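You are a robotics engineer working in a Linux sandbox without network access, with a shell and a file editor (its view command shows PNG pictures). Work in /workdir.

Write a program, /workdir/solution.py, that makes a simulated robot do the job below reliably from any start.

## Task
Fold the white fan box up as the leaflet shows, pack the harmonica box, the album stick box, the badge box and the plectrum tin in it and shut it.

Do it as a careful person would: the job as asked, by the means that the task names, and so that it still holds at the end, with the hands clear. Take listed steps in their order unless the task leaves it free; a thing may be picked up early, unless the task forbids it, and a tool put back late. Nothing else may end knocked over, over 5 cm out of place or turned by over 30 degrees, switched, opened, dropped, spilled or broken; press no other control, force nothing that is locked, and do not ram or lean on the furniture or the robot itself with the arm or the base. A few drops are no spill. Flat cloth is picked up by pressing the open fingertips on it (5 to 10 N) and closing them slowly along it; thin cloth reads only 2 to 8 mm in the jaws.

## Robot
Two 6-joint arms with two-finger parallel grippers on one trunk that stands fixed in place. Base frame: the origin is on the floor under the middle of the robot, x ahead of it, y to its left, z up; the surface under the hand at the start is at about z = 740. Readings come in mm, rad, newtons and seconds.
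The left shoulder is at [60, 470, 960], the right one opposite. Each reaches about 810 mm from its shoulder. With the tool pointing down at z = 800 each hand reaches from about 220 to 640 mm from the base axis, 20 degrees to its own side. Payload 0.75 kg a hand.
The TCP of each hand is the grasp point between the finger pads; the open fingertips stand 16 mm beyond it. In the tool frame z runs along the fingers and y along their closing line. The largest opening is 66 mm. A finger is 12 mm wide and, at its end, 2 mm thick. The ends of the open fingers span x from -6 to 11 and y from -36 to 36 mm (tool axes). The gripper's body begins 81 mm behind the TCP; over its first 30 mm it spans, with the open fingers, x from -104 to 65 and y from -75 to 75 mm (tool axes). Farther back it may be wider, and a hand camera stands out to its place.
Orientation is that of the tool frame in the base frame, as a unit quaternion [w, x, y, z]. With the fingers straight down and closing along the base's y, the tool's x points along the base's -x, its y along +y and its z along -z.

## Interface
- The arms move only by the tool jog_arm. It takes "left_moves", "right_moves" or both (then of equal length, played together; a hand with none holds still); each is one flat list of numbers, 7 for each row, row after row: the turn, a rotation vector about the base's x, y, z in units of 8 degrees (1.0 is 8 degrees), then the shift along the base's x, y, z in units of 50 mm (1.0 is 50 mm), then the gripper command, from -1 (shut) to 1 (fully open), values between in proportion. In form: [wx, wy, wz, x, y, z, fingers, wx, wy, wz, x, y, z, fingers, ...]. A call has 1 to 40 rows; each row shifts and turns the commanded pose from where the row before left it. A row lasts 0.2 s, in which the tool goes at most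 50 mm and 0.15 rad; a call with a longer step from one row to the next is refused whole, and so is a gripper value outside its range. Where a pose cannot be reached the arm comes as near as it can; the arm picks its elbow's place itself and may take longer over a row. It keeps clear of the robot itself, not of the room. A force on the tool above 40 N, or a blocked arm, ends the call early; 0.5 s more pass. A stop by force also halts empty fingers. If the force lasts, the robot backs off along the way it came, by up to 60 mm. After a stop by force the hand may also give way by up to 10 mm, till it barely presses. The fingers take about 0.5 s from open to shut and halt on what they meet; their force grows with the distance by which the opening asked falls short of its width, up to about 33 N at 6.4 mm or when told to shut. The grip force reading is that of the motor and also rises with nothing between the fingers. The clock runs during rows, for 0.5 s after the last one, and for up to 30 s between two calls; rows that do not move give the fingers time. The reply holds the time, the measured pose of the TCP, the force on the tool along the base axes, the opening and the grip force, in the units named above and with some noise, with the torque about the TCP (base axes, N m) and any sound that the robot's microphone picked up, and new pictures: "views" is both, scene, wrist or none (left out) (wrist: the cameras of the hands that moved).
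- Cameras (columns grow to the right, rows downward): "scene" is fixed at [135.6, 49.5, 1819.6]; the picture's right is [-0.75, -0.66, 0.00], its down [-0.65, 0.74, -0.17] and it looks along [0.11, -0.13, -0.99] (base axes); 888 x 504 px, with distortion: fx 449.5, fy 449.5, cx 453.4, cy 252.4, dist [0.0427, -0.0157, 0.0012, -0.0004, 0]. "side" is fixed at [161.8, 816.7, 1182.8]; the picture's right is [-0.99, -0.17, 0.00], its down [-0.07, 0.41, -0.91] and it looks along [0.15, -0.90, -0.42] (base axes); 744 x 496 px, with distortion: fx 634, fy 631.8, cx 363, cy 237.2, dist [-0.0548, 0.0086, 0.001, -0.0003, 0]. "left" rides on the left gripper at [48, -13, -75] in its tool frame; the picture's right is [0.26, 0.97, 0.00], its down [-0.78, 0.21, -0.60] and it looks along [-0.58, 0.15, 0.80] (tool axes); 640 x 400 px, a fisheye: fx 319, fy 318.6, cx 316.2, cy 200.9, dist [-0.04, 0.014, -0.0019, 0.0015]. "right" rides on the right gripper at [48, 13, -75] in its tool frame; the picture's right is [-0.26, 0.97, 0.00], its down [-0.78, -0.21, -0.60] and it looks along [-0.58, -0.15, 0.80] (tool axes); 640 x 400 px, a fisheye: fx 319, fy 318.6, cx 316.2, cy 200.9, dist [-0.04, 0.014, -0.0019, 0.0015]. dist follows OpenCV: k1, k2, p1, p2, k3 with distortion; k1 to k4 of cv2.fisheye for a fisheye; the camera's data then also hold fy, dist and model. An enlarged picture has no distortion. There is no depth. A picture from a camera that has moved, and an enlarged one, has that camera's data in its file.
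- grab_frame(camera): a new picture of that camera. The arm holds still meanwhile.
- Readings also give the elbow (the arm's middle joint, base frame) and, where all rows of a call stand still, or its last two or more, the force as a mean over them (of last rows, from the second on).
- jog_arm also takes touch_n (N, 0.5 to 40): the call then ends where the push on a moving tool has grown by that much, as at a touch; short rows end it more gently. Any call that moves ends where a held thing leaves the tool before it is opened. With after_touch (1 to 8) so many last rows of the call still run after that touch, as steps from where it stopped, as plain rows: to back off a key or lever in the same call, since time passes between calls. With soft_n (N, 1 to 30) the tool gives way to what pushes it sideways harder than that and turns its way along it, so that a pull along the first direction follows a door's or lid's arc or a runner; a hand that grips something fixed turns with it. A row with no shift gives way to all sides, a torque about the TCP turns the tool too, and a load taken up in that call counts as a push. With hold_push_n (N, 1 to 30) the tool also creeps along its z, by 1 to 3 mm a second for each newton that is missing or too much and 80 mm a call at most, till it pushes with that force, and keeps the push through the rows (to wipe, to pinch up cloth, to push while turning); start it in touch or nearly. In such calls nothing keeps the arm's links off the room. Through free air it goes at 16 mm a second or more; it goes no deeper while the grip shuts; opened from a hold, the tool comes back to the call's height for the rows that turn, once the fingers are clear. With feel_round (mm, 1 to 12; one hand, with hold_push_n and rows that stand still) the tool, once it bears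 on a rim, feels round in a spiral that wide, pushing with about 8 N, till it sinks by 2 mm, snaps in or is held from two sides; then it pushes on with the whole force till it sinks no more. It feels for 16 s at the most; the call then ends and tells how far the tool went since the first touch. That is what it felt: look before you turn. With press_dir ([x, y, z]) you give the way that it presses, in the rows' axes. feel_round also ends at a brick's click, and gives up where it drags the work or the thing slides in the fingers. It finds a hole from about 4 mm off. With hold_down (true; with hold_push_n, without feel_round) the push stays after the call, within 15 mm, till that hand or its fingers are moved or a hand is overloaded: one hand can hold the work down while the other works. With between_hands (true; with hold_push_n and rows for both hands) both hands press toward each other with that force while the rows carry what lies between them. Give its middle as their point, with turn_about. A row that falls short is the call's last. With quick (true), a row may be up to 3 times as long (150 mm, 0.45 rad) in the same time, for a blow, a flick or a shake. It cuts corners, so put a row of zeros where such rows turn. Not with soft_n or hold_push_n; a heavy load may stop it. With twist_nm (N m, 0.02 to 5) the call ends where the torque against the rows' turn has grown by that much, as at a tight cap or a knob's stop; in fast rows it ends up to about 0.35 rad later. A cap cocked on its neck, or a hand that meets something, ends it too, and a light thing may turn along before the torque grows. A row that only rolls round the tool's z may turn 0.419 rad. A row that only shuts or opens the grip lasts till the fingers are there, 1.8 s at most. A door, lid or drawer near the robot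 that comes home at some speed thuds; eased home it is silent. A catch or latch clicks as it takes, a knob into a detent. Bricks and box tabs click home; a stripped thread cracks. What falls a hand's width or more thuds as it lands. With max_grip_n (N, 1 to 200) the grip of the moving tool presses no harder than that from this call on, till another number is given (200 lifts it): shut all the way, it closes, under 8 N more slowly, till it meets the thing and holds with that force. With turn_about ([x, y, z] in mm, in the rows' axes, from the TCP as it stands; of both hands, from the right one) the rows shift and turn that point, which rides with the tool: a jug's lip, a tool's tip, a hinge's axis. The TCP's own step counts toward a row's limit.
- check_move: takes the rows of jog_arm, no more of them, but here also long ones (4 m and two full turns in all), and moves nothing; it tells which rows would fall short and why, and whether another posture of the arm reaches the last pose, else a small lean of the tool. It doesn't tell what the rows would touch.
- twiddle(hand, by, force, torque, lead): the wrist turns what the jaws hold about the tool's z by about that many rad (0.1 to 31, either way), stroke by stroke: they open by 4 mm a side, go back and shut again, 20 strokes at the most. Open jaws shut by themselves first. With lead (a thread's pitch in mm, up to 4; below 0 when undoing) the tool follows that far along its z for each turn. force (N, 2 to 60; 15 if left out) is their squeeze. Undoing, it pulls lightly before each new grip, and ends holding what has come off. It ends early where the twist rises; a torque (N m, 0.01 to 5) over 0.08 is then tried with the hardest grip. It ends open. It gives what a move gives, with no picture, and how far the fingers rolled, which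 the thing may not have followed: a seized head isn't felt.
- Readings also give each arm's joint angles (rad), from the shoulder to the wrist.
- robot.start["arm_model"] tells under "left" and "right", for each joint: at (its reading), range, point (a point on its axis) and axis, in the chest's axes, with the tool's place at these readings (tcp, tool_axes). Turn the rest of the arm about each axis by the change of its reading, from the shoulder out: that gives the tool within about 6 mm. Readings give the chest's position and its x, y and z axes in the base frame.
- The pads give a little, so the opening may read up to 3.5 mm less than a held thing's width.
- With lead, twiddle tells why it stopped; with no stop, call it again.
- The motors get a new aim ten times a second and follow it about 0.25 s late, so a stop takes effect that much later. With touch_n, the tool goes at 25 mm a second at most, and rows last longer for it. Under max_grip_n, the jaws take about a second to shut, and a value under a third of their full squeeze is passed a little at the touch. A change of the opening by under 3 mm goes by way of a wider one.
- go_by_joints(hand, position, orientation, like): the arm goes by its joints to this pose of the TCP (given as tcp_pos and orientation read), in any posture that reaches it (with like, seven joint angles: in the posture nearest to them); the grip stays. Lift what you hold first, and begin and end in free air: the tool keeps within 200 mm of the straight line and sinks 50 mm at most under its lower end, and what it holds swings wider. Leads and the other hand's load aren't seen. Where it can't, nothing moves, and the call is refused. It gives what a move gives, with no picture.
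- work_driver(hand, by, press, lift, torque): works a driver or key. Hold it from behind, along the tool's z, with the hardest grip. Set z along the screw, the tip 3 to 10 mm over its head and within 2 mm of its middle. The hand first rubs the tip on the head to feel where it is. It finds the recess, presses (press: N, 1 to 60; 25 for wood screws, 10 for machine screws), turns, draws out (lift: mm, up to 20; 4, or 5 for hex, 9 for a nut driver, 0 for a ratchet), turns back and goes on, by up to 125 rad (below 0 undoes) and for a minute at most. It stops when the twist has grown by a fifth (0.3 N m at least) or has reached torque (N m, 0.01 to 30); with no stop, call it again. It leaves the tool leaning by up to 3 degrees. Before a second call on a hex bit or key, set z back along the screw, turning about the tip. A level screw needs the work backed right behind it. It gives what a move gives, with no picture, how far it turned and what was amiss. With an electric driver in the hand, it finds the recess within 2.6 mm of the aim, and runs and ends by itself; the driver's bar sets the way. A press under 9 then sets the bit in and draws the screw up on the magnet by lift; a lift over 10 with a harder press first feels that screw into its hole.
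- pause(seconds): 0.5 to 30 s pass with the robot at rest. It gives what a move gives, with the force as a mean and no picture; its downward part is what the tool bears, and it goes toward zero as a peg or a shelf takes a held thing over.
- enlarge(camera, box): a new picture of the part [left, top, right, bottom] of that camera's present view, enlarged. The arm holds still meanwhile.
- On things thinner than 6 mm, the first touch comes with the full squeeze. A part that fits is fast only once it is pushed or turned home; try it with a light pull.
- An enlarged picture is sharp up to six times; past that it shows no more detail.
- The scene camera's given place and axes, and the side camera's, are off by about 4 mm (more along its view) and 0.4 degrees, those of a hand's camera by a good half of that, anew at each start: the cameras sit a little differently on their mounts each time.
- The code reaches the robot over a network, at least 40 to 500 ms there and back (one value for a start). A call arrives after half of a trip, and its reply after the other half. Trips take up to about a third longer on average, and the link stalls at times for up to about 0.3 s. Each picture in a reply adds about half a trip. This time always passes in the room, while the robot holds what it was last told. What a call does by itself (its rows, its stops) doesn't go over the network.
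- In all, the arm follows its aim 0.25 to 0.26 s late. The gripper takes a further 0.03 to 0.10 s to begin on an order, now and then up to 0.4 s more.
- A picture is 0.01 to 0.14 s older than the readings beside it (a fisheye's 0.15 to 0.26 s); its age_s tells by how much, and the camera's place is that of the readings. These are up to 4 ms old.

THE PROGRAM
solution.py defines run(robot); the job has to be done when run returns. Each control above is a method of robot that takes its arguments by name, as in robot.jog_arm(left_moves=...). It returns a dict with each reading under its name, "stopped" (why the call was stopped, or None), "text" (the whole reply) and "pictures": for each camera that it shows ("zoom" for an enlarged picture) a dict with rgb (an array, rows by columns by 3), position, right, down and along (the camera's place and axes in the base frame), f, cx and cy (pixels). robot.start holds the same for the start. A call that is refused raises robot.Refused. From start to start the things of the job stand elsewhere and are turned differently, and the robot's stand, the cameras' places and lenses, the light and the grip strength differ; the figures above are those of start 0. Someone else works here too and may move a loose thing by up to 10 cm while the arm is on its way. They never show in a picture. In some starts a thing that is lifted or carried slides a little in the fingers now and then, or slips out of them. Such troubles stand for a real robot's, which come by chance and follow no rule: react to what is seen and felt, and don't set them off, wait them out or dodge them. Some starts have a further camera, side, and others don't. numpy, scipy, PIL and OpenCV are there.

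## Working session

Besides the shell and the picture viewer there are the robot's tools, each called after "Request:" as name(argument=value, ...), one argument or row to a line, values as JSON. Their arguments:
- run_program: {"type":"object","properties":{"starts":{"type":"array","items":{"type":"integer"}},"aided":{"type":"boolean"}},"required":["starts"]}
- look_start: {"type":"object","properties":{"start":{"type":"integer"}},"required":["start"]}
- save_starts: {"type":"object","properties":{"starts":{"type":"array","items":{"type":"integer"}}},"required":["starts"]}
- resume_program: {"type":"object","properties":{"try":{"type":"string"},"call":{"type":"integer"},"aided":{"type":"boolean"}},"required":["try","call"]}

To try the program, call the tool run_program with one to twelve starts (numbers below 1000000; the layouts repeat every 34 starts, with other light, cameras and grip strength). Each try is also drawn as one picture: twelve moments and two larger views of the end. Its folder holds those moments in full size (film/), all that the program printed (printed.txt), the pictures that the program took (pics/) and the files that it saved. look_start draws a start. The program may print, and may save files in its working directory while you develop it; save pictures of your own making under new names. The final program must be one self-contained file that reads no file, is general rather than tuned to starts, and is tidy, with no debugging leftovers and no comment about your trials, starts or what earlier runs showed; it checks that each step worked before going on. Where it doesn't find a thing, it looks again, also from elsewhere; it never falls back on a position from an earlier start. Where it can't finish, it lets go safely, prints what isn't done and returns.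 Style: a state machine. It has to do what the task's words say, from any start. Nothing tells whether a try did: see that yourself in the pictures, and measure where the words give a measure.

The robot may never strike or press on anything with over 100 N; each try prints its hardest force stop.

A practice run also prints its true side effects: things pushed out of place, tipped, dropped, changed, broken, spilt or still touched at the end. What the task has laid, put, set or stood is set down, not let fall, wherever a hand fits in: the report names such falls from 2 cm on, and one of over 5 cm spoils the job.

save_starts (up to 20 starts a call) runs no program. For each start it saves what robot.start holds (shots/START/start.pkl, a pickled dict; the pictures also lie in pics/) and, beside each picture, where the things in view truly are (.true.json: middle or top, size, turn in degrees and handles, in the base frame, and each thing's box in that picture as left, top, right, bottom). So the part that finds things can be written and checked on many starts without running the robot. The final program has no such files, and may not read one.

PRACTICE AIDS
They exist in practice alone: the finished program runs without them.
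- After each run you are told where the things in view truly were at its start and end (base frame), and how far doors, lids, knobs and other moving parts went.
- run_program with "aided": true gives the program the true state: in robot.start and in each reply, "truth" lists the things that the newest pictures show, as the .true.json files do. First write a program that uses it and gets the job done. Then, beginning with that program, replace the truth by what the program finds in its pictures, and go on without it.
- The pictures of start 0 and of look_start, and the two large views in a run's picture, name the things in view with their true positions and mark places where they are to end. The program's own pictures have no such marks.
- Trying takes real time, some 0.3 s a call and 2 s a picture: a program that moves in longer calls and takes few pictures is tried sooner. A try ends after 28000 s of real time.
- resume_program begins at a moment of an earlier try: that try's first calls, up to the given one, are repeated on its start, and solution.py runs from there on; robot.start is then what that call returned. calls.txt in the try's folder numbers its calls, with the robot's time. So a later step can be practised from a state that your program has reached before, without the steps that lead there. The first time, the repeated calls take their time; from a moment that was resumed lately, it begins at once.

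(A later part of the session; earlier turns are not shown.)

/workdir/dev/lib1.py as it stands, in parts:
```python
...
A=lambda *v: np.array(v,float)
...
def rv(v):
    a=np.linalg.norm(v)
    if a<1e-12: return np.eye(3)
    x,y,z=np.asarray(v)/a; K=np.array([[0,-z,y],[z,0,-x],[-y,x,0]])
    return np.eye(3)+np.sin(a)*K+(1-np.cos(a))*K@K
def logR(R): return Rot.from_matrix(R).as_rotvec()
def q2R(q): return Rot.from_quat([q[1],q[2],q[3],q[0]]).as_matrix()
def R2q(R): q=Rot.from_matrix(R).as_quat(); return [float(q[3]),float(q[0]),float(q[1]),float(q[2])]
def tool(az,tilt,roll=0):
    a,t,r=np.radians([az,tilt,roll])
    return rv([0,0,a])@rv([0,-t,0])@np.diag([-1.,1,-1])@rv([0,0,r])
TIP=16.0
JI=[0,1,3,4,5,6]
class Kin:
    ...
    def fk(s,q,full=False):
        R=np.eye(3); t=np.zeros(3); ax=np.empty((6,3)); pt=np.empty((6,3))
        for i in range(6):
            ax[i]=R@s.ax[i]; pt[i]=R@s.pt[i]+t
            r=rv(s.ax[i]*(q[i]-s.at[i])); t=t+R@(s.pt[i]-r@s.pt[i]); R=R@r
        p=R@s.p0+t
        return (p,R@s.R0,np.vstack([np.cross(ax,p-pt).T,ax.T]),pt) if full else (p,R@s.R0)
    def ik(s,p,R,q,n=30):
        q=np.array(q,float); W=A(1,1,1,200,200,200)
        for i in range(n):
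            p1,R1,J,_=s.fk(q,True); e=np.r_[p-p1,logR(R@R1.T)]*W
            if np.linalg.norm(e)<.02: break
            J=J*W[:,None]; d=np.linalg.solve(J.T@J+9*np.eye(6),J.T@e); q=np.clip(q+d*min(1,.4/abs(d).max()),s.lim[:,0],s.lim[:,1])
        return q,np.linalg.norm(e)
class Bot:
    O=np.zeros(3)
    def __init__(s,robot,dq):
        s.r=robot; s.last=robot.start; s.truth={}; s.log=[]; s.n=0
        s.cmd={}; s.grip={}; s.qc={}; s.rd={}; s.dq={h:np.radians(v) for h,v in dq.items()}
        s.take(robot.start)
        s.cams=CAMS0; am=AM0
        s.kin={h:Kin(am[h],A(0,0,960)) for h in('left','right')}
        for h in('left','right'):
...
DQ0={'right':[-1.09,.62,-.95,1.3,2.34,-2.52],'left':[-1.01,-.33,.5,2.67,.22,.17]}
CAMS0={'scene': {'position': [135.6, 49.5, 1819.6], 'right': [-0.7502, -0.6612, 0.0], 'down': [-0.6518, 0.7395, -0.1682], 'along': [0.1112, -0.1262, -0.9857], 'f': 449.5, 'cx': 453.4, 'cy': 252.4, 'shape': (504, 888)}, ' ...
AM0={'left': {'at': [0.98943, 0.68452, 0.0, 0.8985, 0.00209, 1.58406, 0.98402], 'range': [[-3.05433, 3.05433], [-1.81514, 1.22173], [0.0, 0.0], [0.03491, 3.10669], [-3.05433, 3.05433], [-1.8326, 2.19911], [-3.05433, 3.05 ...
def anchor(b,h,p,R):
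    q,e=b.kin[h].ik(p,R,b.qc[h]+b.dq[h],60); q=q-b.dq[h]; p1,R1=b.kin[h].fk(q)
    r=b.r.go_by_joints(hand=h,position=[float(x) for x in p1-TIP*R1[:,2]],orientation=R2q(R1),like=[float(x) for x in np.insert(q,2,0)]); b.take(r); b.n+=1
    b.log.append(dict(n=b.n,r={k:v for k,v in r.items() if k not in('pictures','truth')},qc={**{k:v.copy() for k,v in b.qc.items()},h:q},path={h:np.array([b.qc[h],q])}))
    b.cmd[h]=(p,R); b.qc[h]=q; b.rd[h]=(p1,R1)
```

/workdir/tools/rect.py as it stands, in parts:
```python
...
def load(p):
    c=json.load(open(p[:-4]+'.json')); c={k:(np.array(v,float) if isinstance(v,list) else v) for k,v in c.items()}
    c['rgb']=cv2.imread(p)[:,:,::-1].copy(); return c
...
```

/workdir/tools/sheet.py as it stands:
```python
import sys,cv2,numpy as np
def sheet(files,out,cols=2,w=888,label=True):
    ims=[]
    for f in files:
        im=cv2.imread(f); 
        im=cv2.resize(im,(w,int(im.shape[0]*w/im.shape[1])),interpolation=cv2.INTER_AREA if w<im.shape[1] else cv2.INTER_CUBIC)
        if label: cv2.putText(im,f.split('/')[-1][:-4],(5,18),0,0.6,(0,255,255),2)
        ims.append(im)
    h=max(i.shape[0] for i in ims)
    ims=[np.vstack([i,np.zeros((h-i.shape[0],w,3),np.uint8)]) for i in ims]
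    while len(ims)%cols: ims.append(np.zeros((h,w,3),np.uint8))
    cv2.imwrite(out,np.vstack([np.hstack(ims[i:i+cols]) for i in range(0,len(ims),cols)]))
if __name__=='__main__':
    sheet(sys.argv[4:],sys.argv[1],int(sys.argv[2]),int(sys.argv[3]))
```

Request:
run_program(
  starts=[0],
  aided=true,
)

```text
start 0: the program ran to its end; ended at 55 s after 43 calls; force stops 0; side effects: fan box back is still touched; picture: runs/007_start0/film.png
truly, at the start (base frame, mm): white fan box middle [412.0, -129.0, 750.0], turned 0.0 degrees; harmonica box middle [359.0, 318.0, 760.0], turned 108.0 degrees; white fan box inside top [412.0, -127.0, 752.0], turned 0.0 degrees; album stick box middle [311.0, -363.0, 758.0], turned -176.0 degrees; badge box middle [394.0, -443.0, 758.0], turned -158.0 degrees; plectrum tin middle [282.0, 212.0, 758.0], turned -55.0 degrees; white fan box left lid wing middle [308.0, 64.0, 750.0], turned to 0.0 degrees (shut 90.0, open 0.0); white fan box lid middle [412.0, 61.0, 750.0], turned to 0.0 degrees (shut 90.0, open 0.0); white fan box left back ear middle [298.0, -32.0, 750.0], turned to 0.0 degrees (shut 90.0, open 0.0); white fan box back wall middle [412.0, -31.0, 750.0], turned to -0.0 degrees (shut 90.0, open 0.0); packing project board middle [397.0, -70.0, 744.0], turned -90.0 degrees; white fan box lid flap middle [412.0, 148.0, 750.0], turned to 0.0 degrees (shut 90.0, open 0.0); white fan box left side middle [297.0, -129.0, 750.0], turned to 0.0 degrees (shut 90.0, open 0.0); white fan box right lid wing middle [516.0, 64.0, 750.0], turned to 0.0 degrees (shut 90.0, open 0.0); white fan box right back ear middle [526.0, -32.0, 750.0], turned to 0.0 degrees (shut 90.0, open 0.0); white fan box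 right side middle [527.0, -129.0, 750.0], turned to 0.0 degrees (shut 90.0, open 0.0)
truly, at the end (base frame, mm): white fan box middle [416.0, -134.0, 750.0], turned 0.0 degrees; harmonica box middle [359.0, 318.0, 760.0], turned 108.0 degrees; white fan box inside top [416.0, -133.0, 752.0], turned 0.0 degrees; album stick box middle [311.0, -363.0, 758.0], turned -176.0 degrees; badge box middle [394.0, -443.0, 758.0], turned -158.0 degrees; plectrum tin middle [282.0, 212.0, 758.0], turned -55.0 degrees; white fan box back wall middle [415.0, -37.0, 750.0], turned to 0.1 degrees (shut 90.0, open 0.0); packing project board middle [397.0, -70.0, 744.0], turned -90.0 degrees; white fan box left side middle [301.0, -135.0, 751.0], turned to 0.2 degrees (shut 90.0, open 0.0); white fan box left front ear middle [302.0, -232.0, 751.0], turned to -0.0 degrees (shut 90.0, open 0.0); white fan box lid middle [415.0, 55.0, 751.0], turned to 0.0 degrees (shut 90.0, open 0.0); white fan box left back ear middle [301.0, -38.0, 751.0], turned to 0.1 degrees (shut 90.0, open 0.0); white fan box front wall middle [416.0, -232.0, 751.0], turned to -0.0 degrees (shut 90.0, open 0.0); white fan box right back ear middle [530.0, -37.0, 751.0], turned to 0.1 degrees (shut 90.0, open 0.0); white fan box wall top middle [417.0, -260.0, 751.0], turned to -0.0 degrees (shut 90.0, open 0.0); white fan box left lid wing middle [311.0, 58.0, 751.0], turned to 0.0 degrees (shut 90.0, open 0.0)
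truly, parts that move: white fan box left lid wing turns from 90 (shut) to 0 (open) degrees: 0 at the start, 0 to 0 on the way, 0 at the end; white fan box lid turns from 90 (shut) to 0 (open) degrees: 0 at the start, 0 to 0 on the way, 0 at the end; white fan box left back ear turns from 90 (shut) to 0 (open) degrees: 0 at the start, 0 to 0.1 on the way, 0.1 at the end; white fan box back wall turns from 90 (shut) to 0 (open) degrees: -0 at the start, -0 to 0.1 on the way, 0.1 at the end; white fan box lid flap turns from 90 (shut) to 0 (open) degrees: 0 at the start, 0 to 0 on the way, 0 at the end; white fan box left side turns from 90 (shut) to 0 (open) degrees: 0 at the start, 0 to 0.2 on the way, 0.2 at the end; white fan box right lid wing turns from 90 (shut) to 0 (open) degrees: 0 at the start, 0 to 0 on the way, 0 at the end; white fan box right back ear turns from 90 (shut) to 0 (open) degrees: 0 at the start, 0 to 0.1 on the way, 0.1 at the end
[32]  l tip [-0.9 74.   8.9] err [-0.9  4.  -1.1] F [-3.1  5.7  8.9] w 0.0 t 41.7
[32]  r tip [-120.1  -47.6   13.4] err [ 0.2 -2.6 -1.2] F [0.  0.6 1.9] w 65.9 t 41.7
[33]  l tip [ 0.4 72.5  8.7] err [ 16.4 -15.5  38.7] F [-0.8  2.9 27.7] w 0.0 t 44.4
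[33]  r tip [-119.8  -46.9    3.9] err [ 0.6 -1.9  2.3] F [-2.6 -2.8 16.7] w 65.9 t 44.4
[34] in r tip [-118.4  -45.5    3.8] err [-7.  -0.5  2.2] F [-6.7 -6.1 19.2] w 65.9 t 45.7
[35] in r tip [-111.9  -42.4    3.5] err [-9.5  2.6  1.9] F [-7.5 -2.8 17.1] w 65.9 t 47.0
[36] in r tip [-105.3  -40.6    3.7] err [-12.    4.4   2.1] F [-9.3 -3.4 18.3] w 65.9 t 48.3
[37]  box [ 3. -5.  1.] 0.0 0 {}
[38] up r tip [-104.9  -41.1    3.8] err [-12.6   3.9  -3.8] F [-6.5  0.7  3.5] w 65.9 t 49.9
[39] up r tip [-104.8  -45.8    3.9] err [-13.5  -0.8  -9.7] F [-4.6  0.  -0.6] w 65.9 t 51.2
[40] up r tip [-104.5  -49.9    5.5] err [-14.2  -4.9 -14.1] F [-3.3 -0.2 -1.3] w 65.9 t 52.5
[41] up r tip [-96.9 -52.3  11.9] err [ -7.6  -7.3 -13.7] F [ 0.2  0.4 -1.2] w 65.9 t 53.8
[42] up r tip [-96.1 -50.9  18.9] err [ -7.8  -5.9 -12.7] F [-0.2  0.7 -2.5] w 65.9 t 55.1
[43]  box [ 4. -5.  1.] 0.0 0 {}
```

```bash
cd /workdir; cat > /tmp/id.py <<'E'
exec(open('/workdir/dev/lib1.py').read())
from scipy.optimize import least_squares
np.set_printoptions(precision=2)
L=pickle.load(open('runs/007_start0/log.pkl','rb'))
for h in('left','right'):
    k=Kin(AM0[h],A(0,0,960)); D=[]
    for l in L[:31]:
        if h not in l['path']: continue
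        r=l['r']; R=q2R(r[h+'_orientation']); q=k.ik(np.array(r[h+'_tcp_pos'])+16*R[:,2],R,np.array(r[h+'_joint angles'])[JI],2)[0]
        p,R,J,pt=k.fk(q,True); ax=J[3:].T
        masses=[(.8,(pt[1]+pt[2])/2,1),(.9,(pt[2]+pt[4])/2,3),(.9,(pt[4]*.6+p*.4)+R[:,0]*-8,5)]
        tau=np.array([sum(ax[i]@np.cross((m[1]-pt[i])/1000,A(0,0,-9.8*m[0])) for m in masses if m[2]>=i) for i in range(6)])
        F=np.array(r[h+'_wrist_force']); M=np.array(r[h+'_ft_torque'])+np.cross(-.016*R[:,2],F)
        D.append((l['path'][h],q,tau,J[:3].T@F/1000+J[3:].T@M))
    for i in range(6):
        def res(x):
            y=D[0][0][0][i]; out=[]
            for pa,q,tau,_ in D:
                d=(x[0]+x[2]*abs(tau[i]))/1000
                for u in pa[:,i]: y=np.clip(y,u-d,u+d)
                out.append((q[i]-y)*1000-x[1]-x[3]*tau[i])
            return np.r_[out,x[2]*.5,x[3]*.5]
        r=least_squares(res,[5,0,0,0]); e=np.array([(q[i]-pa[-1,i])*1000 for pa,q,_,_ in D])
        print(h,i,r.x,'rms',r.fun[:-2].std().round(2),'raw',e.std().round(2),'tau',np.mean([d[2][i] for d in D]).round(2),np.std([d[2][i] for d in D]).round(2),'corr',np.corrcoef(e,[d[3][i] for d in D])[0,1].round(2))
        if h=='left' and i<3: print(e.round().astype(int),'\n',r.fun.round().astype(int))
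E
python3 /tmp/id.py
```

```text
left 0 [ 4.71 -1.25  0.    0.  ] rms 2.09 raw 5.16 tau 0.0 0.0 corr 0.1
[  4   2   3   4  -9  -7 -10   3  -8  -6  -7   3   4   4  -3   6  -8   3   1  -5  -6  -2   8   5   2  -1  -5  -5  -6  -3] 
 [ 1 -1  0  1 -3 -1 -4 -1 -2  0 -1  0  1  0  3  2 -2  0 -3  1  0  4  5  2 -1 -4  1  1  0  3  0  0]
left 1 [3.96 5.92 1.11 1.55] rms 1.71 raw 11.01 tau 6.95 0.91 corr -0.06
[32 30 28 26 27 28 21  3  6  6  4 28 25  9  7 33  5 26 14 23  4  3  4  5  3  4 19 27 26  5] 
 [ 1  1  0  0  0  3  1 -1  2  1 -1  0 -2  4  2  4  0 -1 -1 -4 -1 -2  0  0 -2 -2  1  0  0 -1  1  1]
left 2 [-0.32  4.26  2.93  1.21] rms 3.26 raw 9.89 tau 3.41 0.18 corr 0.93
[ 1 -2 -3  2  0 -8 14 22 17 17 23 -1 20 13  5 -6 19 -2 14  2 18 18  0 18 18 25  7  2 11 22] 
 [ 3 -1 -1  2  1 -7 -4  4 -2 -1  5  0  1 -5 -7 -5  1 -1 -3  2  3  1  1  1  1  7 -2  4 -2  3  1  1]
left 3 [ 2.34  1.71 15.22 15.27] rms 5.41 raw 7.29 tau -0.04 0.08 corr -0.04
left 4 [3.44 0.56 0.6  8.62] rms 3.31 raw 4.62 tau 0.21 0.11 corr -0.54
left 5 [ 9.13 -3.43 -0.49  1.12] rms 6.5 raw 10.54 tau -0.0 0.01 corr 0.66
right 0 [ 5.83 -0.39  0.    0.  ] rms 2.07 raw 5.93 tau 0.0 0.0 corr 0.41
right 1 [7.25 2.78 0.63 2.2 ] rms 2.29 raw 10.66 tau 6.52 1.25 corr 0.33
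right 2 [  5.12 -18.24   0.89   7.31] rms 2.66 raw 8.17 tau 3.46 0.19 corr 0.83
right 3 [ 3.74 -1.38 -2.4   5.57] rms 3.63 raw 5.08 tau -0.09 0.08 corr -0.19
right 4 [2.92 1.06 2.84 9.41] rms 3.25 raw 4.81 tau 0.13 0.09 corr 0.0
right 5 [ 7.88 -1.19  0.32  0.84] rms 4.87 raw 9.19 tau 0.0 0.01 corr 0.63
```

```bash
cd /workdir; cat > /tmp/id2.py <<'E'
exec(open('/workdir/dev/lib1.py').read())
np.set_printoptions(precision=2)
L=pickle.load(open('runs/007_start0/log.pkl','rb'))
for h in('left','right'):
    k=Kin(AM0[h],A(0,0,960))
    for l in L[30:41:1]:
        if h not in l['path']: continue
        r=l['r']; R=q2R(r[h+'_orientation']); q=k.ik(np.array(r[h+'_tcp_pos'])+16*R[:,2],R,np.array(r[h+'_joint angles'])[JI],2)[0]
        p,R,J,pt=k.fk(q,True)
        F=np.array(r[h+'_wrist_force']); M=np.array(r[h+'_ft_torque'])+np.cross(-.016*R[:,2],F)
        print(h,l['n'],((q-l['qc'][h])*1000).round(),J[:3].T@F/1000+J[3:].T@M,J[:3].T@F/1000,M)
E
python3 /tmp/id2.py
```

```text
left 31 [ -3.   5.  22. -15.   3.  14.] [ 0.35 -0.23  0.75 -0.05  0.58  0.03] [ 0.42 -0.19  0.79 -0.06  0.66 -0.  ] [-0.01 -0.04  0.07]
left 32 [-3. -7. 14. -4.  2.  8.] [-0.35 -4.17 -0.88  0.22  0.64  0.05] [-0.33 -4.26 -0.97  0.22  0.6  -0.  ] [0.07 0.05 0.02]
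left 33 [ -4. -43. -34.  11.   1.  14.] [ -0.51 -16.55  -8.59   1.65  -0.09   0.  ] [ -0.58 -16.79  -8.83   1.76  -0.21  -0.  ] [ 0.24  0.09 -0.06]
right 31 [-7.  4. 10.  2.  5.  7.] [-0.45  0.17  0.74 -0.01  0.43  0.07] [-0.39  0.17  0.75 -0.09  0.43 -0.  ] [ 0.02  0.03 -0.06]
right 32 [-6.  3. -0.  7.  6. -7.] [ 0.12 -0.78 -0.58 -0.01 -0.11  0.01] [ 0.14 -0.81 -0.62 -0.   -0.15  0.  ] [-0.05 -0.02 -0.02]
right 33 [ -5.  -6.  -1.   8.  14. -17.] [ 0.26 -5.12 -1.23  0.07  0.77 -0.11] [ 0.14 -5.53 -1.64 -0.11  0.47 -0.  ] [-0.09  0.61  0.12]
right 34 [ 12. -12.  11.  10.  10.  -8.] [ 0.81 -5.18  0.43  0.3   1.59 -0.17] [ 0.62 -5.48  0.12  0.13  1.42 -0.  ] [0.05 0.63 0.19]
right 35 [ 20. -11.   9.  17.   8. -12.] [ 1.68 -4.9  -0.2   0.62  1.13 -0.04] [ 1.63 -5.26 -0.55  0.38  0.87 -0.  ] [-0.03  0.58  0.05]
right 36 [ 30. -10.   8.   8.  14.  -1.] [ 2.07 -5.11  0.24  0.84  1.43 -0.02] [ 2.03 -5.51 -0.16  0.52  1.14 -0.  ] [-0.    0.69  0.03]
right 38 [30.  6.  6.  7.  5.  7.] [ 2.05 -0.71  0.71  0.81  0.4   0.12] [ 2.17 -0.72  0.69  0.66  0.39 -0.  ] [ 0.04  0.09 -0.11]
right 39 [25. 19. 10.  6.  5.  8.] [1.32 0.72 1.26 0.55 0.39 0.08] [ 1.39  0.78  1.32  0.5   0.43 -0.  ] [ 0.04 -0.04 -0.07]
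right 40 [20. 30. 12.  6.  8.  3.] [0.88 0.9  1.18 0.41 0.35 0.06] [ 0.93  0.93  1.2   0.37  0.37 -0.  ] [ 0.01 -0.03 -0.06]
right 41 [ 4. 29. 10.  0.  1.  4.] [ 0.01  0.38  0.05  0.05 -0.08  0.03] [ 0.04  0.38  0.05  0.02 -0.08  0.  ] [ 0.    0.   -0.03]
right 42 [ 6. 28.  7.  2.  6.  1.] [ 0.21  0.86  0.31  0.1  -0.1   0.03] [ 0.24  0.89  0.34  0.11 -0.08  0.  ] [-0.   -0.05 -0.03]
```

```bash
cd /workdir; python3 - <<'E'
s=open('dev/lib1.py').read()
head=s[:s.index('class Bot:')]
tail=s[s.index('DQ0='):s.index('def anchor')]
body='''
STIFF=A(90,320,220,80,100,15)
def gravity(J,pt,p,R):
    ms=[(.8,(pt[1]+pt[2])/2,1),(.9,(pt[2]+pt[4])/2,3),(.9,pt[4]*.6+p*.4-8*R[:,0],5)]
    return np.array([sum(J[3:,i]@np.cross((m[1]-pt[i])/1000,A(0,0,-9.8*m[0])) for m in ms if m[2]>=i) for i in range(6)])
class Arm:
    def __init__(s,h,kin,dq):
        s.h=h; s.kin=kin; s.dq=np.radians(dq); s.c=np.zeros(6); s.s=np.zeros(6); s.F=np.zeros(3)
    def aim(s,q,F):
        p,R,J,pt=s.kin.fk(q,True); g=gravity(J,pt,p,R)
        v=q+J[:3].T@F/1000/STIFF
        play=(A(5,5.2,8.5,2.5,2.8,7.5)+A(0,.85,0,0,0,0)*abs(g))/1000
        sag=(A(-.7,3.5,7,1,.7,-2)+A(0,2,0,6,9,0)*g)/1000
        return v,play,sag
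    def step(s,q,F):
        v,play,sag=s.aim(q,F); s.s=np.clip(s.s+(v-s.v)/.001,-1,1); s.v=v
        return v-s.dq-sag-s.c+s.s*play
def W(p=None,R=None,g=None,F=None,v=None): return dict(p=p,R=R,g=g,F=F,v=v)
class Bot:
    O=np.zeros(3)
    def __init__(s,robot,dq,mem=None):
        s.r=robot; s.last=robot.start; s.truth={}; s.log=[]; s.n=0; s.cams=CAMS0
        s.take(robot.start)
        s.a={h:Arm(h,Kin(AM0[h],A(0,0,960)),dq[h]) for h in('left','right')}
        for h,a in s.a.items():
            s.sync(h); a.g=float(np.clip(s.last[h+'_gripper_width']/33-1,-1,1))
            if a.g>.97: a.g=1.
            if a.g<-.9: a.g=-1.
        if mem:
            for h,a in s.a.items(): a.__dict__.update({k:np.array(v) for k,v in mem[h].items()}); a.g=float(a.g)
            s.n=mem['n']; s.O=np.array(mem['O'])
    def mem(s): return {'n':s.n,'O':s.O.tolist(),**{h:{k:np.asarray(getattr(a,k)).tolist() for k in('c','s','F','p','R','g','q','u','v')} for h,a in s.a.items()}}
    def take(s,r):
        s.last={**s.last,**r}
        for x in r.get('truth') or []: s.truth[x['name'].replace('white fan box ','')]=x
    def done(s,r):
        s.n+=1; s.take(r); s.log.append(dict(n=s.n,r={k:v for k,v in r.items() if k not in('pictures','truth')},mem=s.mem()))
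        snd=[l for l in r['text'].split('\\n') if l and not l.startswith(('left_','right_','chest','time_s','truth','left joints','right joints')) and 'cx and cy' not in l]
        if snd: print('  ',s.n,snd)
    def q(s,h):
        R=q2R(s.last[h+'_orientation']); q=np.array(s.last[h+'_joint angles'])[JI]
        return s.a[h].kin.ik(np.array(s.last[h+'_tcp_pos'])+TIP*R[:,2],R,q,2)[0]+s.a[h].dq
    def pose(s,h): return s.a[h].kin.fk(s.q(h))
    def tip(s,h): return s.pose(h)[0]
    def F(s,h): return np.array(s.last[h+'_wrist_force'])
    def sync(s,h):
        a=s.a[h]; a.q=s.q(h); a.p,a.R=a.kin.fk(a.q); a.F=np.zeros(3); a.s=np.zeros(6); a.v=a.q.copy(); a.u=a.step(a.q,a.F)
    def anchor(s,h,p,R):
        a=s.a[h]; q,e=a.kin.ik(p,R,a.q,60); a.F=np.zeros(3); a.c=np.zeros(6); u=a.step(q,a.F); p1,R1=a.kin.fk(u)
        r=s.r.go_by_joints(hand=h,position=[float(x) for x in p1-TIP*R1[:,2]],orientation=R2q(R1),like=[float(x) for x in np.insert(u,2,0)])
        a.p,a.R,a.q,a.u=p,R,q,u; s.done(r)
    def rows(s,h,way,v,w):
        a=s.a[h]; p,R,g,F,q=a.p,a.R,a.g,a.F,a.q; out=[]
        for x in way:
            p1,R1,g1,F1,vv=[o if x[k] is None else x[k] for k,o in(('p',p),('R',R),('g',g),('F',F),('v',v))]
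            d=logR(R1@R.T); n=max(1,int(np.ceil(max(np.linalg.norm(p1-p)/vv,np.linalg.norm(d)/w,np.linalg.norm(F1-F)/8)-1e-6)))
            for i in range(1,n+1):
                t=i/n; pp,RR=p+(p1-p)*t,rv(d*t)@R; q,e=a.kin.ik(pp,RR,q)
                if e>2: print('  IK',h,pp-s.O,round(e,1),q)
                out.append((pp,RR,g+(g1-g)*t,F+(F1-F)*t,q))
            p,R,g,F=p1,R1,g1,F1
        return out
    def move(s,left=None,right=None,v=33,w=.115,rest=0,views=None,learn=0,**kw):
        P={h:s.rows(h,x,v,w) for h,x in(('left',left),('right',right)) if x}
        n=max(len(x) for x in P.values())+rest
        for h in P: P[h]+= [P[h][-1]]*(n-len(P[h]))
        for i in range(0,n,40):
            args={}
            for h in P:
                a=s.a[h]; p,R=a.kin.fk(a.u); m=[]
                for a.p,a.R,a.g,a.F,a.q in P[h][i:i+40]:
                    a.u=a.step(a.q,a.F); p1,R1=a.kin.fk(a.u)
                    m+=[*(logR(R1@R.T)/np.radians(8)),*((p1-TIP*R1[:,2]-p+TIP*R[:,2])/50),a.g]; p,R=p1,R1
                args[h+'_moves']=[float(x) for x in m]
                m=np.reshape(m,(-1,7))
                if np.linalg.norm(m[:,:3],axis=1).max()>1.07 or np.linalg.norm(m[:,3:6],axis=1).max()>.995: args['quick']=True
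            if views and i+40>=n: args['views']=views
            r=s.r.jog_arm(**args,**kw); s.done(r)
            if r['stopped']:
                print('  STOP',r['stopped'])
                for h in P: s.sync(h)
                break
        if learn:
            for h in P: s.a[h].c+=learn*(s.q(h)-s.a[h].q)
        return r
    def go(s,h,*way,**kw): return s.move(**{h:list(way)},**kw)
    def by(s,h,d,g=None,F=None,**kw): return s.go(h,W(s.a[h].p+np.asarray(d,float),None,g,F),**kw)
    def show(s,h,tag='',f=0):
        p,R=s.pose(h)
        print(f'[{s.n}] {tag} {h[0]} tip',p+f*R[:,1]-s.O,'err',p-s.a[h].p,'F',s.F(h),'w',s.last[h+'_gripper_width'],'t',s.last['time_s'])
    def grab(s,c):
        r=s.r.grab_frame(camera=c); s.done(r); return r['pictures'][c]
    def zoom(s,c,P,half):
        cam=s.cams[c]
        R=np.array([cam['right'],cam['down'],cam['along']]); p=R@(np.asarray(P)-cam['position'])
        u,v=p[0]/p[2]*cam['f']+cam['cx'],p[1]/p[2]*cam['f']+cam['cy']; k=half/p[2]*cam['f']; H,W=cam['shape']
        r=s.r.enlarge(camera=c,box=[int(max(0,u-k*W/H)),int(max(0,v-k)),int(min(W,u+k*W/H)),int(min(H,v+k))]); s.done(r); return r['pictures']['zoom']
    def state(s,tag=''):
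        b=s.truth['white fan box']
        print(f'[{s.n}] {tag} box',np.array(b['centre'])-s.O,b['yaw'],b.get('tilt'),{''.join(w[0] for w in k.split()):int(t['now']) for k,t in s.truth.items() if 'now' in t and abs(t['now'])>=1})
    def save(s): pickle.dump(s.log,open('log.pkl','wb'))
'''
open('dev/lib2.py','w').write(head+body+tail)
E
cat > dev/e5.py <<'E'
def run(robot):
    b=Bot(robot,DQ0)
    O=A(*b.truth['white fan box']['centre'][:2],749); b.O=O
    b.anchor('left',A(380,60,900),tool(-40,0)); b.anchor('right',A(400,-330,950),tool(30,0)); b.show('left'); b.show('right')
    Rl=tool(-90,40); Rr=tool(90,52,90); sg=-np.sign(Rr[2,1]); f=-Rr[:,1]*33*sg; print(sg,Rr)
    b.move(left=[W(O+A(0,50,40),Rl,-1),W(O+A(0,50,16),v=12)],right=[W(O+A(-110,-142,50)+f,Rr,1),W(O+A(-110,-142,12)+f,v=12)],learn=.7); b.show('left'); b.show('right',f=33*sg)
    b.move(left=[W(O+A(0,50,8),v=5),W(F=A(0,0,-25))],right=[W(O+A(-110,-142,1)+f,v=5),W(F=A(0,0,-3))]); b.show('left'); b.show('right',f=33*sg)
    for i in range(5): b.by('right',A(0,6,0),v=3); b.show('right','in',33*sg)
    b.zoom('scene',O+A(-115,-120,10),80); b.zoom('side',O+A(-115,-120,10),50); b.state()
    for i in range(4): b.by('right',A(0,2,4),F=A(0,0,0),v=3); b.show('right','up',33*sg)
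    b.zoom('side',O+A(-115,-120,10),50); b.state()
    b.save()
E
cat dev/lib2.py dev/e5.py > solution.py
```

```text
(no output)
```

Request:
run_program(
  starts=[0],
  aided=true,
)

```text
start 0: the program ran to its end; ended at 19 s after 16 calls; force stops 0; side effects: fan box is still touched; fan box left front ear is still touched; picture: runs/008_start0/film.png
truly, at the start (base frame, mm): white fan box middle [412.0, -129.0, 750.0], turned 0.0 degrees; harmonica box middle [359.0, 318.0, 760.0], turned 108.0 degrees; white fan box inside top [412.0, -127.0, 752.0], turned 0.0 degrees; album stick box middle [311.0, -363.0, 758.0], turned -176.0 degrees; badge box middle [394.0, -443.0, 758.0], turned -158.0 degrees; plectrum tin middle [282.0, 212.0, 758.0], turned -55.0 degrees; white fan box left lid wing middle [308.0, 64.0, 750.0], turned to 0.0 degrees (shut 90.0, open 0.0); white fan box lid middle [412.0, 61.0, 750.0], turned to 0.0 degrees (shut 90.0, open 0.0); white fan box left back ear middle [298.0, -32.0, 750.0], turned to 0.0 degrees (shut 90.0, open 0.0); white fan box back wall middle [412.0, -31.0, 750.0], turned to -0.0 degrees (shut 90.0, open 0.0); packing project board middle [397.0, -70.0, 744.0], turned -90.0 degrees; white fan box lid flap middle [412.0, 148.0, 750.0], turned to 0.0 degrees (shut 90.0, open 0.0); white fan box left side middle [297.0, -129.0, 750.0], turned to 0.0 degrees (shut 90.0, open 0.0); white fan box right lid wing middle [516.0, 64.0, 750.0], turned to 0.0 degrees (shut 90.0, open 0.0); white fan box right back ear middle [526.0, -32.0, 750.0], turned to 0.0 degrees (shut 90.0, open 0.0); white fan box right side middle [527.0, -129.0, 750.0], turned to 0.0 degrees (shut 90.0, open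 0.0)
truly, at the end (base frame, mm): white fan box middle [410.0, -124.0, 750.0], turned -3.0 degrees; harmonica box middle [359.0, 318.0, 760.0], turned 108.0 degrees; white fan box inside top [410.0, -122.0, 752.0], turned -3.0 degrees; album stick box middle [311.0, -363.0, 758.0], turned -176.0 degrees; badge box middle [394.0, -443.0, 758.0], turned -158.0 degrees; plectrum tin middle [282.0, 212.0, 758.0], turned -55.0 degrees; packing project board middle [397.0, -70.0, 744.0], turned -90.0 degrees; white fan box back wall middle [415.0, -27.0, 750.0], turned to 0.1 degrees (shut 90.0, open 0.0); white fan box left front ear middle [291.0, -215.0, 756.0], turned to 10.8 degrees (shut 90.0, open 0.0); white fan box wall top middle [404.0, -250.0, 751.0], turned to -0.0 degrees (shut 90.0, open 0.0); white fan box front wall middle [405.0, -221.0, 751.0], turned to -0.0 degrees (shut 90.0, open 0.0); white fan box inner wall middle [402.0, -278.0, 751.0], turned to -0.0 degrees (shut 90.0, open 0.0); white fan box right back ear middle [529.0, -33.0, 751.0], turned to 0.3 degrees (shut 90.0, open 0.0); white fan box left back ear middle [300.0, -22.0, 751.0], turned to 0.1 degrees (shut 90.0, open 0.0); white fan box left side middle [295.0, -118.0, 751.0], turned to 0.3 degrees (shut 90.0, open 0.0); white fan box lid middle [419.0, 65.0, 751.0], turned to -0.0 degrees (shut 90.0, open 0.0)
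truly, parts that move: white fan box left lid wing turns from 90 (shut) to 0 (open) degrees: 0 at the start, 0 to 0 on the way, 0 at the end; white fan box lid turns from 90 (shut) to 0 (open) degrees: 0 at the start, 0 to 0 on the way, -0 at the end; white fan box left back ear turns from 90 (shut) to 0 (open) degrees: 0 at the start, 0 to 0.1 on the way, 0.1 at the end; white fan box back wall turns from 90 (shut) to 0 (open) degrees: -0 at the start, -0 to 0.1 on the way, 0.1 at the end; white fan box lid flap turns from 90 (shut) to 0 (open) degrees: 0 at the start, 0 to 0 on the way, 0 at the end; white fan box left side turns from 90 (shut) to 0 (open) degrees: 0 at the start, 0 to 0.3 on the way, 0.3 at the end; white fan box right lid wing turns from 90 (shut) to 0 (open) degrees: 0 at the start, 0 to 0 on the way, 0 at the end; white fan box right back ear turns from 90 (shut) to 0 (open) degrees: 0 at the start, 0 to 0.3 on the way, 0.3 at the end
[2]  l tip [-32.3 189.8 149.2] err [-0.3  0.8 -1.8] F [ 4.  -4.1  0.1] w 65.9 t 2.8
[2]  r tip [ -12.1 -201.3  200.3] err [-0.1 -0.3 -0.7] F [-0.2 -0.2  0.8] w 65.9 t 2.8
-1.0 [[-1.  -0.   0. ]
 [ 0.   0.6  0.8]
 [-0.   0.8 -0.6]]
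[3]  l tip [-0.7 49.6 15. ] err [-0.7 -0.4 -1. ] F [-2.6  3.1  1.5] w 0.0 t 6.4
[3]  r tip [-107.5 -142.1   12.8] err [ 2.4 -0.1  0.8] F [-1.1  0.1  1.8] w 65.9 t 6.4
[4]  l tip [-0.  49.6  8.6] err [-0.  -0.4  0.6] F [ 5.7 -9.5 22.8] w 0.0 t 8.2
[4]  r tip [-109.  -142.2    0.6] err [ 0.7 -0.2 -0.3] F [0.5 0.4 4.9] w 65.5 t 8.2
[5] in r tip [-108.7 -136.2    0.7] err [ 1.2 -0.2 -0.4] F [-1.5 -0.9  3.2] w 65.6 t 9.3
[6] in r tip [-108.3 -130.1    0.8] err [ 1.6 -0.1 -0.2] F [-0.8 -0.9  4.1] w 65.6 t 10.4
[7] in r tip [-106.4 -126.8    0.5] err [ 3.7 -2.8 -0.5] F [-1.2 -4.5  6.6] w 65.6 t 11.6
[8] in r tip [-104.6 -124.2    0.9] err [ 5.8 -6.1 -0.2] F [-1.6 -6.5  7.4] w 65.7 t 12.6
[9] in r tip [-103.2 -121.3    0.7] err [ 7.4 -9.2 -0.4] F [ -2.6 -13.3  12. ] w 65.6 t 13.7
[11]  box [-2.  4.  1.] -2.0 0 {}
[12] up r tip [-104.8 -120.     1.3] err [ 5.9 -9.6 -3.9] F [ -0.5 -12.3  -2.7] w 66.0 t 15.4
[13] up r tip [-105.3 -119.2    4.2] err [  5.3 -10.8  -5.1] F [ -1.9 -13.5  -2.3] w 66.0 t 16.5
[14] up r tip [-105.7 -117.7    8. ] err [  5.1 -11.2  -5.4] F [ -2.3 -15.1  -2.2] w 66.0 t 17.6
[15] up r tip [-105.7 -116.2   12.2] err [  5.2 -11.7  -5.2] F [ -2.7 -14.9  -0.1] w 66.0 t 18.7
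[16]  box [-2.  5.  1.] -3.0 0 {'lfe': 10}
```

```bash
cd /workdir; cat > tools/mk.py <<'E'
import sys,pickle,glob
# mk.py "files" [run n]
src=''.join(open('/workdir/dev/'+f+'.py').read() for f in sys.argv[1].split(','))
mem=None
if len(sys.argv)>2:
    L=pickle.load(open(glob.glob('/workdir/runs/'+sys.argv[2]+'*/log.pkl')[0],'rb')); mem=[l for l in L if l['n']==int(sys.argv[3])][-1]['mem']
open('/workdir/solution.py','w').write(src+'\nMEM='+repr(mem)+'\n')
E
cat > dev/e6.py <<'E'
def boxf(b):
    t=b.truth['white fan box']; c=A(*t['centre'][:2],749); R=rv([0,0,np.radians(t['yaw'])]); return lambda *p: c+R@A(*p)
def run(robot):
    b=Bot(robot,DQ0,MEM); b.grab('side'); b.state(); B=boxf(b)
    Rr=b.a['right'].R; f=Rr[:,1]*33
    def arc(a,r): a=np.radians(a); return B(-112,-68-r*np.cos(a),1.5+r*np.sin(a))+f
    b.go('right',W(arc(20,54)),W(arc(30,54)),W(arc(40,54)),v=4); b.show('right','40',-33); b.grab('side'); b.state()
    b.go('right',W(arc(40,75)),v=10); b.grab('side'); b.state('free')
    b.done(robot.pause(seconds=3)); b.grab('side'); b.state('later')
    Rr=tool(90,35,90)
    b.go('right',W(B(-112,-150,40),Rr,-1),W(B(-112,-140,8)),v=20)
    b.go('right',W(B(-112,-105,8)),v=10); b.show('right'); b.zoom('side',B(-112,-90,20),70); b.state('under')
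    b.go('right',W(B(-112,-92,35),tool(90,45,90)),v=10); b.show('right'); b.grab('side'); b.state()
    for y in(-70,-55,-40):
        b.go('right',W(B(-112,y,35)),v=8,rest=2); b.show('right'); b.grab('side'); b.state(f'push {y}')
        b.go('right',W(B(-112,y-45,35)),v=25); b.show('right'); b.grab('side'); b.state('free')
    b.done(robot.pause(seconds=5)); b.zoom('side',B(-112,-90,20),70); b.state('later')
    b.save()
E
python3 tools/mk.py lib2,e6 008 16
```

```text
(no output)
```

Request:
resume_program(
  try="008_start0",
  call=16,
  aided=true,
)

```text
start 0: the program ran to its end; ended at 51 s after 26 calls; force stops 0; side effects: fan box is still touched; picture: runs/009_start0/film.png
truly, at the start (base frame, mm): white fan box middle [412.0, -129.0, 750.0], turned 0.0 degrees; harmonica box middle [359.0, 318.0, 760.0], turned 108.0 degrees; white fan box inside top [412.0, -127.0, 752.0], turned 0.0 degrees; album stick box middle [311.0, -363.0, 758.0], turned -176.0 degrees; badge box middle [394.0, -443.0, 758.0], turned -158.0 degrees; plectrum tin middle [282.0, 212.0, 758.0], turned -55.0 degrees; white fan box left lid wing middle [308.0, 64.0, 750.0], turned to 0.0 degrees (shut 90.0, open 0.0); white fan box lid middle [412.0, 61.0, 750.0], turned to 0.0 degrees (shut 90.0, open 0.0); white fan box left back ear middle [298.0, -32.0, 750.0], turned to 0.0 degrees (shut 90.0, open 0.0); white fan box back wall middle [412.0, -31.0, 750.0], turned to -0.0 degrees (shut 90.0, open 0.0); packing project board middle [397.0, -70.0, 744.0], turned -90.0 degrees; white fan box lid flap middle [412.0, 148.0, 750.0], turned to 0.0 degrees (shut 90.0, open 0.0); white fan box left side middle [297.0, -129.0, 750.0], turned to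 0.0 degrees (shut 90.0, open 0.0); white fan box right lid wing middle [516.0, 64.0, 750.0], turned to 0.0 degrees (shut 90.0, open 0.0); white fan box right back ear middle [526.0, -32.0, 750.0], turned to 0.0 degrees (shut 90.0, open 0.0); white fan box right side middle [527.0, -129.0, 750.0], turned to 0.0 degrees (shut 90.0, open 0.0)
truly, at the end (base frame, mm): white fan box middle [410.0, -124.0, 750.0], turned -3.0 degrees; harmonica box middle [359.0, 318.0, 760.0], turned 108.0 degrees; white fan box inside top [410.0, -122.0, 752.0], turned -3.0 degrees; album stick box middle [311.0, -363.0, 758.0], turned -176.0 degrees; badge box middle [394.0, -443.0, 758.0], turned -158.0 degrees; plectrum tin middle [282.0, 212.0, 758.0], turned -55.0 degrees; packing project board middle [397.0, -70.0, 744.0], turned -90.0 degrees; white fan box back wall middle [415.0, -27.0, 750.0], turned to 0.1 degrees (shut 90.0, open 0.0); white fan box left front ear middle [291.0, -215.0, 751.0], turned to -0.0 degrees (shut 90.0, open 0.0); white fan box left side middle [295.0, -118.0, 751.0], turned to 0.1 degrees (shut 90.0, open 0.0); white fan box right back ear middle [529.0, -33.0, 751.0], turned to 0.3 degrees (shut 90.0, open 0.0); white fan box left back ear middle [301.0, -21.0, 751.0], turned to 0.1 degrees (shut 90.0, open 0.0); white fan box front wall middle [405.0, -221.0, 750.0], turned to -0.0 degrees (shut 90.0, open 0.0); white fan box wall top middle [403.0, -250.0, 751.0], turned to -0.0 degrees (shut 90.0, open 0.0); white fan box lid middle [420.0, 65.0, 750.0], turned to -0.1 degrees (shut 90.0, open 0.0); white fan box right side middle [525.0, -130.0, 751.0], turned to 0.1 degrees (shut 90.0, open 0.0)
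truly, parts that move: white fan box left lid wing turns from 90 (shut) to 0 (open) degrees: 0 at the start, 0 to 0 on the way, 0 at the end; white fan box lid turns from 90 (shut) to 0 (open) degrees: 0 at the start, -0.1 to 0 on the way, -0.1 at the end; white fan box left back ear turns from 90 (shut) to 0 (open) degrees: 0 at the start, 0 to 0.1 on the way, 0.1 at the end; white fan box back wall turns from 90 (shut) to 0 (open) degrees: -0 at the start, -0 to 0.1 on the way, 0.1 at the end; white fan box lid flap turns from 90 (shut) to 0 (open) degrees: 0 at the start, 0 to 0 on the way, 0 at the end; white fan box left side turns from 90 (shut) to 0 (open) degrees: 0 at the start, 0 to 0.3 on the way, 0.1 at the end; white fan box right lid wing turns from 90 (shut) to 0 (open) degrees: 0 at the start, 0 to 0 on the way, 0 at the end; white fan box right back ear turns from 90 (shut) to 0 (open) degrees: 0 at the start, 0 to 0.3 on the way, 0.3 at the end
   17 ['taken']
[17]  box [-2.  5.  1.] -3.0 0 {'lfe': 10}
[18] 40 r tip [-119.3  -98.    37.3] err [0.2 0.4 1.2] F [ 0.  -0.6 -2.1] w 65.9 t 21.8
   19 ['taken']
[19]  box [-2.  5.  1.] -3.0 0 {}
   21 ['taken']
[21] free box [-2.  5.  1.] -3.0 0 {}
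   23 ['taken']
[23] later box [-2.  5.  1.] -3.0 0 {}
[25]  r tip [-119.7  -93.8    7.6] err [-0.4  0.1 -0.4] F [-1.2 -1.   1.3] w 0.0 t 30.8
[26] under box [-2.  5.  1.] -3.0 0 {}
[27]  r tip [-122.3  -80.8   34.5] err [-3.6  0.2 -0.5] F [ 1.5  1.6 -1.5] w 0.0 t 32.4
   28 ['taken']
[28]  box [-2.  5.  1.] -3.0 0 {}
[29]  r tip [-117.9  -58.4   34.8] err [-0.4  0.7 -0.2] F [-0.7 -0.9  1.2] w 0.0 t 34.4
   30 ['taken']
[30] push -70 box [-2.  5.  1.] -3.0 0 {}
[31]  r tip [-122.3 -103.4   34.8] err [-2.5  0.5 -0.2] F [ 0.4  0.8 -3. ] w 0.0 t 35.7
   32 ['taken']
[32] free box [-2.  5.  1.] -3.0 0 {}
[33]  r tip [-118.1  -43.9   34.5] err [-1.4  0.1 -0.5] F [-0.7 -1.3  1.3] w 0.0 t 38.7
   34 ['taken']
[34] push -55 box [-2.  5.  1.] -3.0 0 {}
[35]  r tip [-122.3  -88.2   34.1] err [-3.2  0.8 -0.9] F [ 0.9  0.4 -2.3] w 0.0 t 40.2
   36 ['taken']
[36] free box [-2.  5.  1.] -3.0 0 {}
[37]  r tip [-117.4  -29.1   34.8] err [-1.4  0.  -0.2] F [-1.4 -1.5  1.2] w 0.0 t 43.2
   38 ['taken']
[38] push -40 box [-2.  5.  1.] -3.0 0 {}
[39]  r tip [-121.6  -74.2   34.1] err [-3.4 -0.1 -0.9] F [ 0.7  1.7 -1.5] w 0.0 t 44.6
   40 ['taken']
[40] free box [-2.  5.  1.] -3.0 0 {}
[42] later box [-2.  5.  1.] -3.0 0 {}
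```

```bash
cd /workdir; sed -i "s/and 'cx and cy' not in l\]/and 'cx and cy' not in l and l!='taken']/" dev/lib2.py; cat >> dev/lib2.py <<'E'
def boxf(b):
    t=b.truth['white fan box']; c=A(*t['centre'][:2],749); R=rv([0,0,np.radians(t['yaw'])]); return lambda *p: c+R@A(*p)
E
cat > dev/e6.py <<'E'
def run(robot):
    b=Bot(robot,DQ0,MEM); b.grab('side'); b.state(); B=boxf(b)
    Rr=b.a['right'].R; f=Rr[:,1]*33; p0=b.tip('right'); 
    def arc(a,N=12):
        a=np.radians(a); return W(p0+59*A(0,1-np.cos(a),np.sin(a)),F=N*A(0,np.cos(a),-np.sin(a))+A(0,np.sin(a),np.cos(a)))
    b.go('right',arc(0),v=20)
    for a in(10,20,30,45):
        b.go('right',arc(a-5),arc(a),v=3); b.show('right',str(a),-33); b.zoom('side',B(-112,-110,20),50); b.state()
    b.by('right',A(0,-25,0),F=A(0,0,0),v=10); b.grab('side'); b.state('free')
    b.done(robot.pause(seconds=3)); b.grab('side'); b.state('later')
    b.save()
E
python3 tools/mk.py lib2,e6 008 11
```

```text
(no output)
```

Request:
resume_program(
  try="008_start0",
  call=11,
  aided=true,
)

```text
start 0: the program ran to its end; ended at 29 s after 14 calls; force stops 0; side effects: fan box is still touched; picture: runs/010_start0/film.png
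truly, at the start (base frame, mm): white fan box middle [412.0, -129.0, 750.0], turned 0.0 degrees; harmonica box middle [359.0, 318.0, 760.0], turned 108.0 degrees; white fan box inside top [412.0, -127.0, 752.0], turned 0.0 degrees; album stick box middle [311.0, -363.0, 758.0], turned -176.0 degrees; badge box middle [394.0, -443.0, 758.0], turned -158.0 degrees; plectrum tin middle [282.0, 212.0, 758.0], turned -55.0 degrees; white fan box left lid wing middle [308.0, 64.0, 750.0], turned to 0.0 degrees (shut 90.0, open 0.0); white fan box lid middle [412.0, 61.0, 750.0], turned to 0.0 degrees (shut 90.0, open 0.0); white fan box left back ear middle [298.0, -32.0, 750.0], turned to 0.0 degrees (shut 90.0, open 0.0); white fan box back wall middle [412.0, -31.0, 750.0], turned to -0.0 degrees (shut 90.0, open 0.0); packing project board middle [397.0, -70.0, 744.0], turned -90.0 degrees; white fan box lid flap middle [412.0, 148.0, 750.0], turned to 0.0 degrees (shut 90.0, open 0.0); white fan box left side middle [297.0, -129.0, 750.0], turned to 0.0 degrees (shut 90.0, open 0.0); white fan box right lid wing middle [516.0, 64.0, 750.0], turned to 0.0 degrees (shut 90.0, open 0.0); white fan box right back ear middle [526.0, -32.0, 750.0], turned to 0.0 degrees (shut 90.0, open 0.0); white fan box right side middle [527.0, -129.0, 750.0], turned to 0.0 degrees (shut 90.0, open 0.0)
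truly, at the end (base frame, mm): white fan box middle [409.0, -124.0, 750.0], turned -3.0 degrees; harmonica box middle [359.0, 318.0, 760.0], turned 108.0 degrees; white fan box inside top [409.0, -122.0, 752.0], turned -3.0 degrees; album stick box middle [311.0, -363.0, 758.0], turned -176.0 degrees; badge box middle [394.0, -443.0, 758.0], turned -158.0 degrees; plectrum tin middle [282.0, 212.0, 758.0], turned -55.0 degrees; packing project board middle [397.0, -70.0, 744.0], turned -90.0 degrees; white fan box back wall middle [414.0, -27.0, 750.0], turned to 0.1 degrees (shut 90.0, open 0.0); white fan box left front ear middle [290.0, -214.0, 759.0], turned to 15.8 degrees (shut 90.0, open 0.0); white fan box right back ear middle [529.0, -33.0, 751.0], turned to 0.2 degrees (shut 90.0, open 0.0); white fan box left back ear middle [300.0, -22.0, 750.0], turned to 0.1 degrees (shut 90.0, open 0.0); white fan box wall top middle [403.0, -250.0, 751.0], turned to -0.0 degrees (shut 90.0, open 0.0); white fan box inner wall middle [401.0, -279.0, 751.0], turned to -0.0 degrees (shut 90.0, open 0.0); white fan box front wall middle [404.0, -221.0, 751.0], turned to -0.0 degrees (shut 90.0, open 0.0); white fan box lid middle [419.0, 65.0, 751.0], turned to -0.1 degrees (shut 90.0, open 0.0); white fan box right side middle [524.0, -130.0, 750.0], turned to 0.1 degrees (shut 90.0, open 0.0)
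truly, parts that move: white fan box left lid wing turns from 90 (shut) to 0 (open) degrees: 0 at the start, 0 to 0 on the way, 0 at the end; white fan box lid turns from 90 (shut) to 0 (open) degrees: 0 at the start, -0.1 to 0 on the way, -0.1 at the end; white fan box left back ear turns from 90 (shut) to 0 (open) degrees: 0 at the start, 0 to 0.1 on the way, 0.1 at the end; white fan box back wall turns from 90 (shut) to 0 (open) degrees: -0 at the start, -0 to 0.1 on the way, 0.1 at the end; white fan box lid flap turns from 90 (shut) to 0 (open) degrees: 0 at the start, 0 to 0 on the way, 0 at the end; white fan box left side turns from 90 (shut) to 0 (open) degrees: 0 at the start, 0 to 0.2 on the way, 0.1 at the end; white fan box right lid wing turns from 90 (shut) to 0 (open) degrees: 0 at the start, 0 to 0 on the way, 0 at the end; white fan box right back ear turns from 90 (shut) to 0 (open) degrees: 0 at the start, 0 to 0.2 on the way, 0.2 at the end
[12]  box [-2.  4.  1.] -2.0 0 {}
[14] 10 r tip [-104.9 -118.3   10.8] err [-2.2  1.8 -0.1] F [ 1.7 -7.1 -1.5] w 66.2 t 17.3
[15]  box [-3.  5.  1.] -2.0 0 {'lfe': 9}
[16] 20 r tip [-105.1 -115.    20.9] err [-2.5  2.4  0.1] F [ 2.8 -7.3 -0.8] w 66.2 t 19.1
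[17]  box [-3.  5.  1.] -3.0 0 {'lfe': 19}
[18] 30 r tip [-106.6 -111.    29.9] err [-4.   2.1 -0.3] F [ 2.6 -4.6 -1.7] w 66.2 t 21.0
[19]  box [-3.  5.  1.] -3.0 0 {'lfe': 28}
[20] 45 r tip [-106.8 -102.8   41.1] err [-4.2  1.  -1.3] F [-1.4 -6.6  2. ] w 66.2 t 23.1
[21]  box [-3.  5.  1.] -3.0 0 {'lfe': 40}
[23] free box [-3.  5.  1.] -3.0 0 {'lfe': 15}
[25] later box [-3.  5.  1.] -3.0 0 {'lfe': 15}
```

```bash
cd /workdir; python3 tools/sheet.py /tmp/a.png 2 600 $(ls -d runs/* | tail -1)/pics/*zoom.png
```

```text
(no output)
```

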